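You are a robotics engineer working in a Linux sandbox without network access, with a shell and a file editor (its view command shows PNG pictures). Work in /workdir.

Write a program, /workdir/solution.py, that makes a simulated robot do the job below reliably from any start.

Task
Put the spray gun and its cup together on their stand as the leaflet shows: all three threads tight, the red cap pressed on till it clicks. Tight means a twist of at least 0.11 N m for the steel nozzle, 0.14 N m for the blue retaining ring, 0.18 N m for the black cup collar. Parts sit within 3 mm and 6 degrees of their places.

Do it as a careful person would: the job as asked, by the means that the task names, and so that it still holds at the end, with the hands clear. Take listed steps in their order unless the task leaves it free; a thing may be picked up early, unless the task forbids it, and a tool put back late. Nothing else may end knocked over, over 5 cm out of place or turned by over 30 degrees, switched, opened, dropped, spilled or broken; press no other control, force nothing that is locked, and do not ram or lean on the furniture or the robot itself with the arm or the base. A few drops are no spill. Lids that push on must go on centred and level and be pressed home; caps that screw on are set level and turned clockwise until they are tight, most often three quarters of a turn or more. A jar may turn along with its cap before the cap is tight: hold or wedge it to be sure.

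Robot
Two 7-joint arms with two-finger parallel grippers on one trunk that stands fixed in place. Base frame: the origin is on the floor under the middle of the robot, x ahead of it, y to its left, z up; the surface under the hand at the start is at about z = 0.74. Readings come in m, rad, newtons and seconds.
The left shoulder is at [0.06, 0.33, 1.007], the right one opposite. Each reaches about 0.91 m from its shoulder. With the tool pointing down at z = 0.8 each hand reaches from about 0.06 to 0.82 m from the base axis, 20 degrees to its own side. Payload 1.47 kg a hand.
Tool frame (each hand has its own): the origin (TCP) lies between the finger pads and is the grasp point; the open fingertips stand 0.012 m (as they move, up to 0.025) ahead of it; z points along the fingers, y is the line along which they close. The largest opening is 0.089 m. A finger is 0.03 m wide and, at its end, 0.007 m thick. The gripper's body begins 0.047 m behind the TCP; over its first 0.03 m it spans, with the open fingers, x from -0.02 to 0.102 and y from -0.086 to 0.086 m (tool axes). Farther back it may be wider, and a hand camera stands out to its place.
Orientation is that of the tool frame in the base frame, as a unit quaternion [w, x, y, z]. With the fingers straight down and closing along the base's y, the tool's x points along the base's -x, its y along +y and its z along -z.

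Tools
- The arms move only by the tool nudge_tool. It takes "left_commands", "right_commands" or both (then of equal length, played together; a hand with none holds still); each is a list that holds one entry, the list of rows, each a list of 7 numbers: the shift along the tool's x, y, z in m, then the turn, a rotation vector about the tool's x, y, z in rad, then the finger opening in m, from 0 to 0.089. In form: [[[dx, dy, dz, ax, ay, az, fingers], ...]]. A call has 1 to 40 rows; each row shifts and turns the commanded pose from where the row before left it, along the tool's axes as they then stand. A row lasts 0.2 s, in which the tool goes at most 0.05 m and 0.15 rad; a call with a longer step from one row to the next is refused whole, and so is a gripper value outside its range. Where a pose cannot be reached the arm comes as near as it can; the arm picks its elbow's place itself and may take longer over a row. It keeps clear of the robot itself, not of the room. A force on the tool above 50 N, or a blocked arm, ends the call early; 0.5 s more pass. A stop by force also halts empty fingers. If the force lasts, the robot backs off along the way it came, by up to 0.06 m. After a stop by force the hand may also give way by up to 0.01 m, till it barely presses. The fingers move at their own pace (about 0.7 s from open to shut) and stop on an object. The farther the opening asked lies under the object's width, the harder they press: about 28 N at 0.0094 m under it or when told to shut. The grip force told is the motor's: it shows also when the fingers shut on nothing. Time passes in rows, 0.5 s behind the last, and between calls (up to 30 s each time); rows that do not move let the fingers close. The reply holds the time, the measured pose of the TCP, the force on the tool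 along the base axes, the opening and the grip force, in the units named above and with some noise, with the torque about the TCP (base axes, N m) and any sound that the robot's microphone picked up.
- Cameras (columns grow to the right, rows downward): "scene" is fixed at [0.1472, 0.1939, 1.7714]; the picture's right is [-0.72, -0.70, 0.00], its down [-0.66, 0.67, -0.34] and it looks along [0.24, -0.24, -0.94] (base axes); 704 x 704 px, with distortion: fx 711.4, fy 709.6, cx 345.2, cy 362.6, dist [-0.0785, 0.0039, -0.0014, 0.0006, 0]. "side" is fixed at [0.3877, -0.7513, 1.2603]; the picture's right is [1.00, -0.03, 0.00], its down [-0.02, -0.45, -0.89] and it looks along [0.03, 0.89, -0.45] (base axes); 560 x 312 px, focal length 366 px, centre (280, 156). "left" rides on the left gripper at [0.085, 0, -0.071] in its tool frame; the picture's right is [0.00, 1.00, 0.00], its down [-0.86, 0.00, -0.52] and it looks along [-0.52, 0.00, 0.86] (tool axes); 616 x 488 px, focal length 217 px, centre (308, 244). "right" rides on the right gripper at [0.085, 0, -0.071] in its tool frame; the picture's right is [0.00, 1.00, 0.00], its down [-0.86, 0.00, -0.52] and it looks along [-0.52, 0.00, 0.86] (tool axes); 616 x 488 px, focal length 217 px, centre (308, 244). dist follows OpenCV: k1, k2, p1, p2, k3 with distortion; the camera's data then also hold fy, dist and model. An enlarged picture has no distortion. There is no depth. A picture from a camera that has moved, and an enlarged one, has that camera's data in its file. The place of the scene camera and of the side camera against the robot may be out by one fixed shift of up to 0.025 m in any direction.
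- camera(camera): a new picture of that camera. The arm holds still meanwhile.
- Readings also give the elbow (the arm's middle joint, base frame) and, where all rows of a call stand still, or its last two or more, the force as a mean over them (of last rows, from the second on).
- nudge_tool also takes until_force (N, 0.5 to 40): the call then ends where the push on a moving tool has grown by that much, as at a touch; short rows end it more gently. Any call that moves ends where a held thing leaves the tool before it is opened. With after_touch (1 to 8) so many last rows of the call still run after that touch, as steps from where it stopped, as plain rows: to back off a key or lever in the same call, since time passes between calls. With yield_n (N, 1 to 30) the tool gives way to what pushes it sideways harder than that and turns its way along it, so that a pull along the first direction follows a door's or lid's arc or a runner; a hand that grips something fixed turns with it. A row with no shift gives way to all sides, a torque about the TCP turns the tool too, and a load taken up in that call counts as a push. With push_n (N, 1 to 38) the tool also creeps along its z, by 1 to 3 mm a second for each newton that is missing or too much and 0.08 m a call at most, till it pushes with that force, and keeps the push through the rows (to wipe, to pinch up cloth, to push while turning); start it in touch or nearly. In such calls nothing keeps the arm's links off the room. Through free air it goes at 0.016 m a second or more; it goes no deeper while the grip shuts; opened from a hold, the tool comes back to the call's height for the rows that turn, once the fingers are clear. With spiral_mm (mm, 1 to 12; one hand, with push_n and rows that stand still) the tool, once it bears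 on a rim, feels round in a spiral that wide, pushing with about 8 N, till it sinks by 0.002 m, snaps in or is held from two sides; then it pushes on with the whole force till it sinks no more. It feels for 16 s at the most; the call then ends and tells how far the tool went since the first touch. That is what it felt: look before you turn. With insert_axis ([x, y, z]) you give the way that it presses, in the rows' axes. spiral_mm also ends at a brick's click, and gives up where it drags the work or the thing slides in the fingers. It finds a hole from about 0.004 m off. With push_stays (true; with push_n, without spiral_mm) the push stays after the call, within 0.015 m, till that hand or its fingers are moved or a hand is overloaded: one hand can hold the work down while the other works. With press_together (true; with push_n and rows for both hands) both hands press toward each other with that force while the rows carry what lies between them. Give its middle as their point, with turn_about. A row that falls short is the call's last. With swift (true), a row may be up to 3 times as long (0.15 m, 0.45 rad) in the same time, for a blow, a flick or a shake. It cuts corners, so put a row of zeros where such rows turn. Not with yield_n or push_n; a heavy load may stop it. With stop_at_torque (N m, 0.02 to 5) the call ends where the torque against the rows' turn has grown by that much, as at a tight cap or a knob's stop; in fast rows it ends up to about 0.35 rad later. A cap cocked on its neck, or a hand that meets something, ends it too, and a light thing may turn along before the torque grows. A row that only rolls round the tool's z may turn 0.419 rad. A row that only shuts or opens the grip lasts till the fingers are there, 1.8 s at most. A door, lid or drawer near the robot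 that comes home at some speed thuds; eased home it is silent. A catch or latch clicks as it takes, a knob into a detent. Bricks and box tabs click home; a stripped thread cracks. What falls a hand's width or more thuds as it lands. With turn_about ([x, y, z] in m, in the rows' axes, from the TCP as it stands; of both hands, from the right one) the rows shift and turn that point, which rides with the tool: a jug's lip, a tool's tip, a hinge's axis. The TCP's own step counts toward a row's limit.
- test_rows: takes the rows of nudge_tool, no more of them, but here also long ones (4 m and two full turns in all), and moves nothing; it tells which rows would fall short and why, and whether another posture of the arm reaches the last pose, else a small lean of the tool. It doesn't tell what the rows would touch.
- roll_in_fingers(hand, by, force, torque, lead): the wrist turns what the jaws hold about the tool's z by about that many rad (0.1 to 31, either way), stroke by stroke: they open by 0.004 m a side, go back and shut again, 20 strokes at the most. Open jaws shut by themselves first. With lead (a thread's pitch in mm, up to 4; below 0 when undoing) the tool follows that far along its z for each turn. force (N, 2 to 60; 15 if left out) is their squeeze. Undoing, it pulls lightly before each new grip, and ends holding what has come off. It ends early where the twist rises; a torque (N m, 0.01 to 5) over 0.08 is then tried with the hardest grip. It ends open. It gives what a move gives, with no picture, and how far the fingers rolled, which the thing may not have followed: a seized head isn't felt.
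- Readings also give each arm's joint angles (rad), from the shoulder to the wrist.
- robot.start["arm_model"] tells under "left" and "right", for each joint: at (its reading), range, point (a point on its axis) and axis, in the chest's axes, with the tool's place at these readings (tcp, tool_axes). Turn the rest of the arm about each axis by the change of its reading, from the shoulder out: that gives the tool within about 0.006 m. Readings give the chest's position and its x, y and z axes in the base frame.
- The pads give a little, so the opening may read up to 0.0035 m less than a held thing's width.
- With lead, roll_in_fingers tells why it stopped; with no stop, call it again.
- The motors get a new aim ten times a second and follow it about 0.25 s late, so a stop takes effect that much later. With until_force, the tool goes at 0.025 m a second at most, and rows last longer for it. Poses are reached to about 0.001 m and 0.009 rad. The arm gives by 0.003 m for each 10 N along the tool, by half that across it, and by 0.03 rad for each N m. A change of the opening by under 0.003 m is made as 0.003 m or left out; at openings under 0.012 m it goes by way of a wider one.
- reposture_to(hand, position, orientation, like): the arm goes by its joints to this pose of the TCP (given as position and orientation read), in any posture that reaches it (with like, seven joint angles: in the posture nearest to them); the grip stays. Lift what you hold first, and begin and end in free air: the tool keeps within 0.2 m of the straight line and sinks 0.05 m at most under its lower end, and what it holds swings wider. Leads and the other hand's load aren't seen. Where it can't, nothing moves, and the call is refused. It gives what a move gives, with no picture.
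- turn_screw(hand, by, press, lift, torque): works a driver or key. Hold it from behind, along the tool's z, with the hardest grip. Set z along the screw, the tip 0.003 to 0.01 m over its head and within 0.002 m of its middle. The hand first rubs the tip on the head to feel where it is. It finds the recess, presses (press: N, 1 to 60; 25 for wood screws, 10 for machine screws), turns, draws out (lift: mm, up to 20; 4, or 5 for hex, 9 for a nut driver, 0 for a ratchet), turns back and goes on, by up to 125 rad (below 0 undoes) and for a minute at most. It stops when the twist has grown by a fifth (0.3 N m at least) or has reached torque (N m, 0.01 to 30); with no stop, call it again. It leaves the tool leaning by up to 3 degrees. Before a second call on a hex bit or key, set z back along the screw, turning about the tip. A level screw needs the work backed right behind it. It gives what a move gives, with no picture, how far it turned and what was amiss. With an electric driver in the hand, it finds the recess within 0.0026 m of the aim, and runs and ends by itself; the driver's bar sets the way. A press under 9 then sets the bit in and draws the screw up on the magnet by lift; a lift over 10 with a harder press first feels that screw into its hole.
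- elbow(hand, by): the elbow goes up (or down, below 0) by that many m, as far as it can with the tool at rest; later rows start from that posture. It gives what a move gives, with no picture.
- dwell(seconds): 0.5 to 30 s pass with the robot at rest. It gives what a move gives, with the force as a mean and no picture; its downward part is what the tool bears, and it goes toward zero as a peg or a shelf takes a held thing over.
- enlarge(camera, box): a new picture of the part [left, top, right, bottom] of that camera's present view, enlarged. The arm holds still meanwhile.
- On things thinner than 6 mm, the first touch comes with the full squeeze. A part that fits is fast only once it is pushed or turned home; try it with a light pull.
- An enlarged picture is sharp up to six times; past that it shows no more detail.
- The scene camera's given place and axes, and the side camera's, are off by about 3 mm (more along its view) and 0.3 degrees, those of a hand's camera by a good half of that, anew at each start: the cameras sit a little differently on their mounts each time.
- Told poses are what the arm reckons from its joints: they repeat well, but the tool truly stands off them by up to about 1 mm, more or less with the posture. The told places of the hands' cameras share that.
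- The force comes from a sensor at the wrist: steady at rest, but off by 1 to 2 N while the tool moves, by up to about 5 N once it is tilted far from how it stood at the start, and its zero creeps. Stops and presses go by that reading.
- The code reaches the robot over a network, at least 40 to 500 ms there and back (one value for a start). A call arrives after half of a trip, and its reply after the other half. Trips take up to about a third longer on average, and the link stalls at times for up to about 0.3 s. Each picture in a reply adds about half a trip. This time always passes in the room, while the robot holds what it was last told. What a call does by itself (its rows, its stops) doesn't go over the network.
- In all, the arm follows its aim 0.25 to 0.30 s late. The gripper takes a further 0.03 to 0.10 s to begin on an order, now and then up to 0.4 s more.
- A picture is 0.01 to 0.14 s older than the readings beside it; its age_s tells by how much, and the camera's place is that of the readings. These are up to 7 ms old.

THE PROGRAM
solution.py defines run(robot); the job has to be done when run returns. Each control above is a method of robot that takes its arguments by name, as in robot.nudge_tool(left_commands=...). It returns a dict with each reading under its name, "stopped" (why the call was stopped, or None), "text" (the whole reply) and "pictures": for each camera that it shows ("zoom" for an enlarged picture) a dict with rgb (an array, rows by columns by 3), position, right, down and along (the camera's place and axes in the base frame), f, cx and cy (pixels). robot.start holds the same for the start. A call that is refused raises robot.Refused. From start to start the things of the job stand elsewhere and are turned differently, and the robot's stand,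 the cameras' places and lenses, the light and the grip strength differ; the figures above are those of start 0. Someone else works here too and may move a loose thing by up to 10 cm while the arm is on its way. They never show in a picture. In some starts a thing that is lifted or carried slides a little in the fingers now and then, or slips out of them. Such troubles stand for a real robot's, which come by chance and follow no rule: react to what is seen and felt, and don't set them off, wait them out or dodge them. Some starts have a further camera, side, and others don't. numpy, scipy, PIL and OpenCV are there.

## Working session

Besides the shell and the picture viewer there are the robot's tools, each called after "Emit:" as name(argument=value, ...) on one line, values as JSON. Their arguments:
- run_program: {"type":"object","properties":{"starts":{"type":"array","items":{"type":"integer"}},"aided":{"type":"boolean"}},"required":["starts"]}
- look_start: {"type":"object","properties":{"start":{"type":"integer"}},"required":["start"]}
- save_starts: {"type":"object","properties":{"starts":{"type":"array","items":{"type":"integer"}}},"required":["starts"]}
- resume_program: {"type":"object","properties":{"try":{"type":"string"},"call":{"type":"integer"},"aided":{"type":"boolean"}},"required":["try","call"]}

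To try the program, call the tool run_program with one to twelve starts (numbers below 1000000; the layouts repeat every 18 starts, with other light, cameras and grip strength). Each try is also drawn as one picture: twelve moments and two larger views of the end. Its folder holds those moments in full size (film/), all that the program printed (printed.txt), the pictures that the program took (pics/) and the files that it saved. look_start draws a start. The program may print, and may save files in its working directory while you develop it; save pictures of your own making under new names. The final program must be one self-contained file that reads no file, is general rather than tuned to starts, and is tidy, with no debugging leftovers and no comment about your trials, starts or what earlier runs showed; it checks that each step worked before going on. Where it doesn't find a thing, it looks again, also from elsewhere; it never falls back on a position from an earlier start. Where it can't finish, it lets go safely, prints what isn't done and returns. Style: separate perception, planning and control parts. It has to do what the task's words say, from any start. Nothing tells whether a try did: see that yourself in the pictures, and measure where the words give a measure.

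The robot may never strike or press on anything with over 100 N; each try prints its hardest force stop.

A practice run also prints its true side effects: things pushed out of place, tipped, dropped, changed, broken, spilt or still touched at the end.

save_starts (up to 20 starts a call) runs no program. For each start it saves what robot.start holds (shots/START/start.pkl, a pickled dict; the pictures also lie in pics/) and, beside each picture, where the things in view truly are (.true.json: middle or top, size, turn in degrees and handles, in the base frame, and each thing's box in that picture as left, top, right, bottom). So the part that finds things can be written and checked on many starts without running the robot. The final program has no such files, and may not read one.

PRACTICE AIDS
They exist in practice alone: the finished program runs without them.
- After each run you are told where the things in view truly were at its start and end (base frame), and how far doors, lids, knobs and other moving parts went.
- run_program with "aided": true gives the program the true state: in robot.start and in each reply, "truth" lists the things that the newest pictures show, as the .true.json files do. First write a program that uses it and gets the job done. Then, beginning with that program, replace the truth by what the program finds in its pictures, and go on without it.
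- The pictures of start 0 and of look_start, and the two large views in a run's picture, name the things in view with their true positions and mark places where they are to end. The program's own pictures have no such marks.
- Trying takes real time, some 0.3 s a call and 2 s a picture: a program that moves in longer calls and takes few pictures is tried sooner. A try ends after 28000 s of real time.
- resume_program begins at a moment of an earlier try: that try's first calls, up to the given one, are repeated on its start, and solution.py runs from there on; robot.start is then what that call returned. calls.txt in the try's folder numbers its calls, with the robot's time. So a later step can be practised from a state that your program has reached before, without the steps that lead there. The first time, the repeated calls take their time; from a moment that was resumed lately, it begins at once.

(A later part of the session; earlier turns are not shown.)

```bash
cd /workdir; ls; wc -l src/*.py; cat build.sh
```

```text
__pycache__
a.txt
b.txt
blob.py
build.sh
devlib.py
devlog.py
devsave.py
dv.py
ex1.py
ex10.py
ex11.py
ex12.py
ex13.py
ex14.py
ex2.py
ex3.py
ex4.py
ex5.py
ex6.py
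ex7.py
ex8.py
ex9.py
lg.sh
mkresume.py
mont.py
pics
rect.py
runs
shapes0.py
shapes1.py
shapes2.py
shots
solution.py
src
src_ctx5
src_ctx6
src_ctx7
start0
t1.py
t10.py
t11.py
t12.py
t13.py
t14.py
t15.py
t16.py
t17.py
t18.py
t19.py
t2.py
t20.py
t21.py
t22.py
t22.sh
t23.py
t24.py
t25.py
t26.py
t27.py
t28.py
t29.py
t3.py
t30.py
t4.py
t5.py
t6.py
t7.py
t8.py
t9.py
truth.py
   207 src/a_geometry.py
   125 src/b_parts.py
   194 src/c_fitting.py
   230 src/d_survey.py
    82 src/d_tipped.py
   106 src/e_bench.py
    78 src/g_reach.py
   143 src/h_grasp.py
   149 src/i_righting.py
   165 src/k_arm.py
   617 src/m_job.py
  2096 total
#!/bin/bash
# build.sh [dev files...] : joins src into solution.py
cd /workdir; cat src/[a-y]_*.py "$@" > solution.py; python3 -m py_compile solution.py && wc -l solution.py
```

```bash
cd /workdir; cat src/a_geometry.py src/b_parts.py src/c_fitting.py
```

```text
"""Assemble the spray gun and its cup on their stand, in the leaflet's order."""

from contextlib import suppress
from dataclasses import dataclass
from functools import cached_property, lru_cache
from itertools import cycle, product

import cv2
import numpy as np
from scipy.optimize import least_squares
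from scipy.spatial import cKDTree
from scipy.spatial.transform import Rotation

# =============================================================================
# Geometry
# =============================================================================

MM = 0.001
GOLDEN_ANGLE = np.pi * (3 - np.sqrt(5))
UP = np.array([0.0, 0.0, 1.0])
TOOL_DOWN = np.diag([-1.0, 1.0, -1.0])


def turn(vector):
    """Rotation matrix of a rotation vector."""
    return Rotation.from_rotvec(vector).as_matrix()


def turn_vector(matrix):
    return Rotation.from_matrix(matrix).as_rotvec()


def norm(vectors):
    return np.linalg.norm(vectors, axis=-1)


def unit(vectors):
    return vectors / np.maximum(norm(vectors), 1e-12)[..., None]


def heading(angle):
    return np.array([np.cos(angle), np.sin(angle), 0.0])


def leaning(bearing, tilt):
    """Axes whose z is tilted towards a bearing, and whose y is level."""
    return turn(UP * bearing) @ turn([0, tilt, 0])


def wrap(angle, period=2 * np.pi):
    return (angle + period / 2) % period - period / 2


class Pose:
    """A frame: its origin and its axes (as columns) in a parent frame."""

    def __init__(self, origin, axes=None):
        self.origin = np.array(origin, float)
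        self.axes = np.eye(3) if axes is None else np.array(axes, float)

    def outward(self, points):
        return np.asarray(points) @ self.axes.T + self.origin

    def inward(self, points):
        return (np.asarray(points) - self.origin) @ self.axes

    def __mul__(self, other):
        return Pose(self.outward(other.origin), self.axes @ other.axes)

    def inverse(self):
        return Pose(-self.origin @ self.axes, self.axes.T)

    def shifted(self, shift):
        return Pose(self.origin + shift, self.axes)

    def at_height(self, z):
        return Pose([self.origin[0], self.origin[1], z], self.axes)

    @property
    def tilt(self):
        """Angle between the frame's z axis and the vertical line."""
        return float(np.arccos(min(1.0, abs(self.axes[2, 2]))))


class Shape:
    """A solid of revolution, given by its closed (radius, height) outline in mm."""

    CELL = 0.1 * MM

    def __init__(self, outline):
        self.outline = np.array(outline, float) * MM
        self.radius, self.height = self.outline.max(axis=0)
        self.low = self.outline[:, 1].min()
        cells = np.round((self.outline - [0, self.low]) / self.CELL).astype(np.int32)
        section = np.zeros((cells[:, 1].max() + 3, cells[:, 0].max() + 3), np.uint8)
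        cv2.fillPoly(section, [cells], 1)
        self.section = cv2.erode(section, np.ones((3, 3), np.uint8)).astype(bool)

    @property
    def profile(self):
        """Points (radius, height) all along each side of the outline."""
        return np.linspace(self.outline, np.roll(self.outline, -1, axis=0), 200, axis=1)

    def inner_points(self, count):
        """Points that are spread evenly through the solid."""
        rows, columns = np.nonzero(self.section)
        volume = np.cumsum(columns + 0.5)
        chosen = np.searchsorted(volume, (np.arange(count) + 0.5) / count * volume[-1])
        radii, angles = columns[chosen] * self.CELL, np.arange(count) * GOLDEN_ANGLE
        return np.stack([radii * np.cos(angles), radii * np.sin(angles), rows[chosen] * self.CELL + self.low], 1)

    def skin(self, count):
        """Points that are spread evenly over the surface."""
        profile = self.profile
        area = np.cumsum(profile[..., 0] * norm(profile[:, -1:] - profile[:, :1]))
        radii, heights = profile.reshape(-1, 2)[np.searchsorted(area, (np.arange(count) + 0.5) / count * area[-1])].T
        angles = np.arange(count) * GOLDEN_ANGLE
        return np.stack([radii * np.cos(angles), radii * np.sin(angles), heights], 1)

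    def rims(self, spacing=3 * MM):
        """Points on the circles that the outline's corners sweep."""
        return np.array([r * heading(angle) + z * UP for r, z in self.outline
                         for angle in np.linspace(0, 2 * np.pi, int(2 * np.pi * r / spacing) + 2)])

    def hang(self, axes):
        """How far the solid reaches below its origin when it has these axes."""
        return float((self.outline @ [norm(axes[2, :2]), -axes[2, 2]]).max())

    def hides(self, points, eye):
        """Which points does the solid hide from the eye? All in the solid's frame."""
        steps = np.arange(0.4 * MM, 2 * self.radius + self.height - self.low, 0.5 * MM)
        along = points[:, None] + unit(eye - points)[:, None] * steps[:, None]
        rows = np.round((along[..., 2] - self.low) / self.CELL).astype(int)
        columns = np.round(norm(along[..., :2]) / self.CELL).astype(int)
        last_row, last_column = np.array(self.section.shape) - 1
        inside = self.section[np.clip(rows, 0, last_row), np.minimum(columns, last_column)]
        return (inside & (rows > 0)).any(axis=1)

    def edges(self, eye, spacing=MM):
        """Points and directions of the creases and contours that the eye can see."""
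        points, directions = [], []
        bearing, distance = np.arctan2(eye[1], eye[0]), max(norm(eye[:2]), 1e-6)
        for (r, z), (next_r, next_z) in zip(self.outline, np.roll(self.outline, -1, axis=0)):
            if r > 0:
                angles = np.linspace(0, 2 * np.pi, max(16, int(2 * np.pi * r / spacing)), endpoint=False)
                c, s = np.cos(angles), np.sin(angles)
                points.append(np.stack([r * c, r * s, np.full_like(c, z)], 1))
                directions.append(np.stack([-s, c, 0 * c], 1))
            if next_z - z > 2 * MM and r > 0:
                cosine = (r + (next_r - r) / (next_z - z) * (eye[2] - z)) / distance
                for angle in bearing + np.arccos(cosine) * np.array([-1, 1]) if abs(cosine) < 1 else []:
                    start, end = r * heading(angle) + z * UP, next_r * heading(angle) + next_z * UP
                    shares = np.linspace(0, 1, max(3, int(norm(end - start) / spacing) + 2))[1:-1, None]
                    points.append(start + shares * (end - start))
                    directions.append(np.tile(unit(end - start), (len(shares), 1)))
        points, directions = np.concatenate(points), np.concatenate(directions)
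        seen = ~self.hides(points, eye)
        return points[seen], directions[seen]


def grid_over(area, step, z):
    """Level grid of points between a low and a high corner."""
    xs, ys = (np.linspace(low, high, round((high - low) / step) + 1) for low, high in np.transpose(area)[:2])
    return np.stack(np.meshgrid(xs, ys, [z], indexing="ij"), -1)[:, :, 0]


def box_corners(boxes):
    return np.stack([boxes[:, choice, [0, 1, 2]] for choice in product((0, 1), repeat=3)], axis=1)


def box_points(box):
    """Points all over the top of a box and at its lower corners."""
    top = grid_over(box, 4 * MM, box[1][2])
    return np.concatenate([top.reshape(-1, 3), top[[0, 0, -1, -1], [0, -1, 0, -1]] - UP * (box[1][2] - box[0][2])])


def fingertip_lead(opening):
    """How far the fingertips stand ahead of the TCP; the fingers swing on a linkage."""
    return np.sqrt(0.055 ** 2 - (opening / 2 - 0.0089) ** 2) - 0.030


def hand_boxes(opening):
    """The hand as boxes (low corner, high corner) in the tool frame: fingertips first, the camera last."""
    tip, pad = fingertip_lead(opening), opening / 2
    finger = [((-0.015, pad, tip - 0.011), (0.015, pad + 0.007, tip)),
              ((-0.015, pad, tip - 0.040), (0.015, pad + 0.0135, tip - 0.010)),
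              ((-0.015, pad, tip - 0.056), (0.015, pad + 0.022, tip - 0.040)),
              ((-0.009, pad, tip - 0.095), (0.009, pad + 0.036, tip - 0.052)),
              ((-0.009, pad, tip - 0.095), (0.009, pad + 0.050, tip - 0.060))]
    fingers = [box for low, high in finger
               for box in ((low, high), ((low[0], -high[1], low[2]), (high[0], -low[1], high[2])))]
    body = [((-0.030, -0.055, -0.100), (0.030, 0.055, -0.048)),
            ((-0.038, -0.052, -0.160), (0.038, 0.052, -0.100)),
            ((-0.050, -0.055, -0.230), (0.050, 0.055, -0.160)),
            ((-0.059, -0.020, -0.122), (-0.030, 0.020, -0.081)),
            ((0.030, -0.010, -0.130), (0.080, 0.010, -0.090)),
            ((0.068, -0.021, -0.102), (0.110, 0.021, -0.062))]
    return np.array(fingers + body)


def boxes_hide(boxes, points, eye):
    """Which points do the boxes hide from the eye? All in the boxes' frame."""
    way = (points - eye)[:, None]
    way = np.where(np.abs(way) < 1e-9, 1e-9, way)
    first, second = (boxes[:, 0] - eye) / way, (boxes[:, 1] - eye) / way
    enter, leave = np.minimum(first, second).max(-1), np.maximum(first, second).min(-1)
    return ((enter < leave) & (enter < 1) & (leave > 0)).any(axis=1)


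# =============================================================================
# The things of the job
# =============================================================================

BENCH = 0.740
PLATE = BENCH + 0.008
NECK = BENCH + 0.144
SEAT_FROM_GUN = 0.105
PITCH = 0.0015
THREAD_TURN = 3 * 2 * np.pi


@dataclass(frozen=True, eq=False)
class Part:
    """A loose part. Lengths are in m; the colour is (brightness, red - green, green - blue) against wood."""

    name: str
    shape: Shape
    colour: tuple
    clarity: float          # share of its outline's edges that a picture usually shows
    width: float            # between the jaws
    tips: float             # height of the fingertips over its foot while it is held
    home: str               # "gun" or "seat"
    rest: float             # height of its foot over that of its home once it is fitted
    entry: float            # height of its foot over that of its home as it starts to go on
    perch: float = 0.0      # height of its foot over the bench where it is kept
    twist: float = 0.0      # torque that makes its thread tight
    room: float = -1.0      # height over its home down to which the fingertips have room; it slides on by itself
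    ledge: float = 0.0      # height of a rim of its own that lies under the fingertips
    horns: float = 0.0      # by how much it stands out above its round shape
    reversible: bool = False

    @property
    def middle(self):
        return UP * self.shape.height / 2

    @property
    def size(self):
        """Radius of the ball round its middle that holds it."""
        return float(np.hypot(self.shape.radius, self.shape.height / 2))

    @property
    def grip_top(self):
        """The height up to which it is wide enough for the jaws."""
        radii, heights = self.shape.outline.T
        return heights[radii > self.width / 2 - MM].max()

    @cached_property
    def tipping_angle(self):
        """The greatest tilt from which it falls back onto its foot."""
        radii, heights = self.shape.outline.T
        return np.arctan2(radii[heights < 2 * MM].max(), self.shape.inner_points(50)[:, 2].mean())

    def colour_misfit(self, tints):
        """Squared distance, in tolerances, of colours from its own."""
        tolerance = np.array([0.17, 0.025, 0.03]) + np.array([0.15, 0.15, 0.2]) * np.hypot(*self.colour[1:])
        return (((tints - self.colour) / tolerance) ** 2).sum(axis=-1)

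    def fits_between(self, opening):
        return -0.0035 < opening - self.width < 0.003


GUN_HEAD = Shape([(0, -30), (16.5, -30), (16.5, -18), (7.5, -18), (7.5, -1.2), (6.5, 0), (5.7, 0),
                  (4.9, -1.2), (4.9, -28), (0, -28)])
CUP_SEAT = Shape([(26.3, 0), (30.9, 0), (30.9, 12.8), (29.9, 13.8), (27.9, 13.8), (26.3, 12.3)])
COILS = Shape([(3.2, 0)] + [(4.2, z) for z in np.linspace(0, 24, 17)] + [(3.2, 24)])

HORN_TOP = np.array([(7.1, -3.3, 36.7), (11.6, -3.3, 36.7), (11.6, 3.3, 36.7), (7.1, 3.3, 36.7)]) * MM

# The parts block round the gasket's axis, with x away from the needle: its upper deck, lower deck and rails.
NEEDLE_FROM_GASKET = 0.055
BLOCK_BOXES = np.array([[(-0.125, -0.020, BENCH), (-0.035, 0.020, BENCH + 0.016)],
                        [(-0.035, -0.020, BENCH), (0.025, 0.020, BENCH + 0.008)],
                        [(-0.008, -0.020, BENCH), (0.008, 0.020, BENCH + 0.016)]])

# In the stand's frame, which has the gun on its z axis and x towards the seat; boxes by low and high corner.
STAND_MIDDLE, STAND_HALF_SIZE = 0.011, np.array([0.139, 0.042])
BENCH_TOP = np.array([(-0.318, -0.330), (0.450, 0.226)])
STAND_BOXES = np.array([[(-0.128, -0.042, BENCH), (0.150, 0.042, PLATE)],
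                        [(-0.150, -0.010, 0.775), (-0.110, 0.010, 0.815)],
                        [(-0.115, -0.016, PLATE), (-0.075, 0.016, 0.832)],
                        [(-0.080, -0.012, 0.790), (-0.015, 0.012, 0.845)],
                        [(0.015, -0.011, 0.790), (0.042, 0.011, 0.847)],
                        [(-0.019, -0.019, PLATE), (0.019, 0.019, 0.800)],
                        [(-0.014, -0.014, 0.800), (0.014, 0.014, 0.855)],
                        [(-0.010, 0.010, 0.780), (0.010, 0.030, 0.800)]])

SPRING = Part("needle spring", Shape([(3.2, 0), (4.5, 0), (4.5, 24), (3.2, 24)]),
              (-0.27, -0.07, -0.12), 0.6, 0.009, 0.010, "gun", -0.070, 0.0, room=0.0015, reversible=True)
NEEDLE = Part("paint needle", Shape([(0, 0), (4.5, 0), (4.5, 33), (2, 35), (2, 54), (0.7, 59), (0, 59)]),
              (-0.72, 0.22, 0.64), 0.6, 0.009, 0.015, "gun", -0.046, 0.0, perch=0.006, room=0.0015)
GASKET = Part("white gasket", Shape([(7.9, 0.6), (15, 0.6), (15, 2.4), (7.9, 2.4)]),
              (0.42, -0.13, -0.20), 0.95, 0.030, -0.004, "gun", -0.018, 0.0, perch=0.016, room=-0.0175,
              reversible=True)
BAFFLE = Part("black baffle ring", Shape([(7.9, 0.7), (15, 0.7), (15, 8.3), (14.3, 9), (7.9, 9)]),
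              (-0.63, -0.09, -0.17), 0.87, 0.030, 0.002, "gun", -0.015, 0.0, reversible=True)
NOZZLE = Part("steel nozzle", Shape([(7.7, 0), (10.5, 0), (10.5, 11), (6, 15), (5.2, 21), (1.2, 24), (0, 24), (0, 8), (7.7, 8)]),
              (-0.25, -0.08, -0.14), 0.72, 0.021, 0.003, "gun", -0.006, -0.0015, twist=0.11)
AIR_CAP = Part("brass air cap", Shape([(11.2, 0), (15.4, 0), (15.4, 4), (13.5, 4), (13.5, 24), (11, 28),
                                       (1.8, 28), (1.8, 22), (11.2, 22)]),
               (-0.38, 0.12, 0.75), 0.75, 0.027, 0.007, "gun", -0.006, 0.005, ledge=0.0045, horns=0.0087)
RING = Part("blue retaining ring", Shape([(17.1, 0), (20.5, 0), (21.2, 1), (21.2, 23.9), (19.8, 25.5),
                                          (13.9, 25.5), (13.9, 21.7), (17.1, 21.7)]),
            (-0.65, -0.58, -0.62), 0.8, 0.043, 0.005, "gun", -0.024, -0.0195, twist=0.14)
CUP = Part("grey outer cup", Shape([(0, 0), (24, 0), (25.8, 1.7), (25.8, 63.8), (23.6, 63.8), (22.6, 62.8),
                                    (22.6, 4.3), (0, 4.3)]),
           (-0.42, -0.12, -0.17), 0.75, 0.051, 0.040, "seat", 0.0, 0.014)
LINER = Part("white cup liner", Shape([(0, 0), (20, 0), (22.1, 2.8), (22.1, 56), (25.2, 56), (25.2, 57.8),
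                                       (20.4, 57.8), (19.6, 56.8), (19.6, 3.4), (0, 3.4)]),
             (0.03, -0.09, -0.14), 0.82, 0.049, 0.044, "seat", 0.008, 0.064, room=0.066)
STRAINER = Part("green strainer", Shape([(16.5, 0), (19.2, 0), (19.2, 6), (25.4, 6), (25.4, 8), (18, 8), (18, 12),
                                         (17, 13), (16, 13), (16, 7), (6, 7), (6, 21), (5, 22), (0, 22), (0, 6), (16.5, 6)]),
                (-0.35, -0.44, 0.06), 0.75, 0.012, 0.014, "seat", 0.060, 0.066, ledge=0.013)
LID = Part("yellow cup lid", Shape([(18.5, 0), (25.4, 0), (25.4, 3), (21.4, 3), (21.4, 18), (8, 24), (8, 36),
                                    (4.3, 36), (4.3, 22), (18.5, 16)]),
           (-0.18, 0.05, 0.70), 0.85, 0.043, 0.0055, "seat", 0.068, 0.073, ledge=0.004)
COLLAR = Part("black cup collar", Shape([(25.9, 0), (29, 0), (29.8, 1), (29.8, 14.7), (28.8, 15.7), (22, 15.7),
                                         (22, 12.1), (25.9, 12.1)]),
              (-0.85, -0.08, -0.15), 0.87, 0.060, 0.003, "seat", 0.0577, 0.0622, twist=0.18)
RED_CAP = Part("red spout cap", Shape([(8.5, 0), (10.9, 0), (10.9, 14.5), (9.5, 16.5), (0, 16.5), (0, 13), (8.5, 13)]),
               (-0.44, 0.70, -0.13), 0.82, 0.022, 0.003, "seat", 0.0968, 0.104)

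LEAFLET_ORDER = (SPRING, NEEDLE, GASKET, BAFFLE, NOZZLE, AIR_CAP, RING, CUP, LINER, STRAINER, LID, COLLAR, RED_CAP)


# =============================================================================
# Perception: fitting shapes to pictures
# =============================================================================

def sample(image, pixels):
    """Values of an image at (column, row) places; the border is repeated."""
    flat = (pixels.reshape(-1, 2) - 0.5).astype(np.float32)
    grid = np.resize(flat, (-(-len(flat) // 1024), 1024, 2))
    values = cv2.remap(image, grid, None, cv2.INTER_LINEAR, borderMode=cv2.BORDER_REPLICATE)
    return values.reshape(-1, *image.shape[2:])[:len(flat)].reshape(pixels.shape[:-1] + image.shape[2:])


def camera_axes(picture):
    return Rotation.from_matrix(np.stack([picture["right"], picture["down"], picture["along"]], 1)).as_matrix()


class View:
    """A picture of a hand's camera, with the pose of that hand and its opening."""

    def __init__(self, picture, tool, opening, mount_error):
        self.picture, self.rgb = picture, picture["rgb"]
        self.focal = picture["f"]
        self.centre = np.array([picture["cx"], picture["cy"]])
        self.size = np.array(self.rgb.shape[1::-1])
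        self.told = Pose(picture["position"], camera_axes(picture))
        self.tool, self.opening = tool, opening
        self.camera = self.corrected(mount_error)
        self._tensors = {}

    def corrected(self, mount_error):
        """The camera's pose, given its shift and turn on the mount in its own axes."""
        return self.told * Pose(mount_error[:3], turn(mount_error[3:]))

    def project(self, points, camera=None):
        local = (camera or self.camera).inward(points)
        return self.centre + self.focal * local[..., :2] / np.maximum(local[..., 2:], 1e-3)

    def pixels_per_metre(self, point):
        return self.focal / max(self.camera.inward(point)[2], 1e-3)

    def shows(self, points, margin=0.5 * MM):
        """Which points lie inside the picture and are not hidden by the hand itself?"""
        pixels = self.project(points)
        inside = ((pixels > 3) & (pixels < self.size - 3)).all(axis=-1)
        boxes = hand_boxes(self.opening)[:-2] + np.array([-margin, margin])[:, None]
        return inside & ~boxes_hide(boxes, self.tool.inward(points), self.tool.inward(self.camera.origin))

    def outlines(self, bodies, margin=3):
        """Mask of the picture's pixels that are covered by convex bodies, each given by its points."""
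        mask = np.zeros(self.rgb.shape[:2], np.uint8)
        for body in bodies:
            cv2.fillConvexPoly(mask, cv2.convexHull(np.round(self.project(body)).astype(np.int32)), 1)
        return cv2.dilate(mask, np.ones((2 * margin + 1,) * 2, np.uint8)).astype(np.float32)

    def contrast(self, pixels, normals, blur):
        """Squared colour gradient across and along an edge, in units of the picture's grain."""
        blur = round(blur * 4) / 4
        if blur not in self._tensors:
            image = cv2.GaussianBlur(np.log(self.rgb.astype(np.float32) + 25), (0, 0), blur)
            dx, dy = (cv2.Sobel(image, cv2.CV_32F, *order, scale=blur / 8) for order in ((1, 0), (0, 1)))
            tensor = np.stack([(dx * dx).sum(2), (dx * dy).sum(2), (dy * dy).sum(2)], 2)
            self._tensors[blur] = tensor / (3 * np.median(tensor[..., 0] + tensor[..., 2]) + 0.025 ** 2)
        xx, xy, yy = np.moveaxis(sample(self._tensors[blur], pixels), -1, 0)
        across = np.maximum(xx * normals[..., 0] ** 2 + 2 * xy * normals[..., 0] * normals[..., 1]
                            + yy * normals[..., 1] ** 2, 0)
        return across, xx + yy - across

    def edge_score(self, pixels, normals, blur):
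        """Near 1 on a clear edge with this normal, near -1 on one that crosses it."""
        across, along = self.contrast(pixels, normals, blur)
        return (across - along) / (across + along + 2 * np.sqrt(across) + 1)


@dataclass
class Fit:
    pose: Pose
    support: float          # share of the expected edges that the pictures show


def expected_edges(view, shape, pose, others=(), spacing=MM):
    """Edge points of a posed shape (in its own frame) that a view shows, and their normals in it."""
    points, directions = shape.edges(pose.inward(view.camera.origin), spacing)
    world = pose.outward(points)
    seen = view.shows(world)
    for other, other_pose in others:
        seen &= ~other.hides(other_pose.inward(world), other_pose.inward(view.camera.origin))
    along = unit(view.project(pose.outward(points + 0.1 * MM * directions)) - view.project(world))
    return points[seen], np.stack([-along[seen, 1], along[seen, 0]], 1)


def edge_scores(view, shape, pose, shifts, step, others=(), pool=np.mean):
    """How well the shape's edges meet edges of the picture, for each shift of its pose."""
    points, normals = expected_edges(view, shape, pose, others, max(2 * step, shape.radius / 8))
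    if len(points) < 12:
        return np.zeros(len(shifts))
    blur = np.clip(0.5 * step * view.pixels_per_metre(pose.origin), 1.0, 9.0)
    return pool(view.edge_score(view.project(pose.outward(points) + shifts[:, None]), normals, blur), axis=1)


def search(views, shape, pose, reach, others=(), directions=np.eye(3)[:2]):
    """Shift the pose along two directions, by up to reach, to where the edges fit best."""
    while True:
        step = max(reach / 12, 0.25 * MM)
        line = np.arange(-np.ceil(reach / step), np.ceil(reach / step) + 1) * step
        shifts = np.stack(np.meshgrid(line, line), -1).reshape(-1, 2) @ directions
        scores = sum(edge_scores(view, shape, pose, shifts, step, others) for view in views)
        pose = pose.shifted(shifts[np.argmax(scores)])
        if step < 0.5 * MM:
            return pose
        reach = 2.5 * step


def snap(view, shape, pose, reach, others=()):
    """Find, for each expected edge point, the picture's edge within reach of it."""
    points, normals = expected_edges(view, shape, pose, others)
    if not len(points):
        return points, normals, normals, np.zeros(0)
    reach = max(reach * view.pixels_per_metre(pose.origin), 1.5)
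    offsets = np.linspace(-reach, reach, 25)
    pixels = view.project(pose.outward(points))
    across, along = view.contrast(pixels[:, None] + normals[:, None] * offsets[:, None], normals[:, None], 1.25)
    strength = np.sqrt(across)
    inner = strength[:, 1:-1]
    peaks = (inner > strength[:, :-2]) & (inner >= strength[:, 2:]) & (across > 3 * along)[:, 1:-1]
    trust = peaks * inner ** 2 / (inner ** 2 + 1)
    best = np.argmax(trust * np.sqrt(inner) * np.exp(-1.5 * (offsets[1:-1] / reach) ** 2), axis=1)
    rows = np.arange(len(points))
    before, at, after = (strength[rows, best + k] for k in range(3))
    fraction = np.clip(0.5 * (before - after) / np.minimum(before - 2 * at + after, -1e-9), -0.5, 0.5)
    found = offsets[best + 1] + fraction * (offsets[1] - offsets[0])
    return points, normals, pixels + normals * found[:, None], trust[rows, best]


def edge_misfit(view, matches, pose, camera=None):
    """Weighted distances (in units of 0.15 mm) between expected and found edges."""
    points, normals, found, trust = matches
    gaps = ((view.project(pose.outward(points), camera) - found) * normals).sum(axis=1)
    return np.sqrt(trust) * gaps / max(0.15 * MM * view.pixels_per_metre(pose.origin), 0.5)


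def support(views, shape, pose, others=()):
    trust = np.concatenate([snap(view, shape, pose, 0.4 * MM, others)[3] for view in views])
    return float(trust.mean()) if len(trust) >= 20 else 0.0


def refine(views, shape, start, height_slack=0.0, tilt_slack=0.0, others=()):
    """Least-squares pose of a shape; the slacks tell how far its height and tilt may be off."""
    slack = np.array([0.02, 0.02, height_slack, tilt_slack, tilt_slack])
    free = slack > 0

    def posed(values):
        change = np.zeros(6)
        change[:5][free] = values * slack[free]
        return Pose(start.origin + change[:3], start.axes @ turn(change[3:]))

    def misfit(values):
        pose = posed(values)
        return np.concatenate([edge_misfit(v, m, pose) for v, m in zip(views, matches)] + [values] * 4)

    values = np.zeros(free.sum())
    for reach in (1.0 * MM, 0.7 * MM, 0.5 * MM, 0.4 * MM):
        matches = [snap(view, shape, posed(values), reach, others) for view in views]
        values = least_squares(misfit, values, loss="cauchy", x_scale="jac", max_nfev=12).x
    return Fit(posed(values), support(views, shape, posed(values), others))


def locate(views, shape, guess, reach, height_slack=0.0, tilt_slack=0.0, others=()):
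    return refine(views, shape, search(views, shape, guess, reach, others), height_slack, tilt_slack, others)


class Marks:
    """The edges that a hand's camera shows on a part just gripped; they tell later how far it has slid."""

    BLUR = 1.5

    def __init__(self, view, shape, pose):
        skin = shape.skin(12000)
        points = pose.outward(skin[~shape.hides(skin, pose.inward(view.camera.origin))])
        points = points[view.shows(points, margin=-MM)]
        angles = np.radians(np.arange(35, 146, 10))
        normals = np.stack([np.cos(angles), np.sin(angles)], 1)
        scores = view.edge_score(view.project(points)[:, None], normals, self.BLUR)
        best = np.argsort(-scores.max(axis=1))[:len(points) // 10]
        self.points, self.normals = view.tool.inward(points[best]), normals[scores[best].argmax(axis=1)]
        self.score = scores[best].max(axis=1).mean()

    def slide(self, view):
        """How far down the marks have gone, and how well they match there."""
        slides = np.arange(-5, 22, 0.25) * MM
        pixels = view.project(view.tool.outward(self.points) - slides[:, None, None] * UP)
        scores = view.edge_score(pixels, self.normals, self.BLUR).mean(axis=1)
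        return slides[np.argmax(scores)], scores.max() / self.score
```

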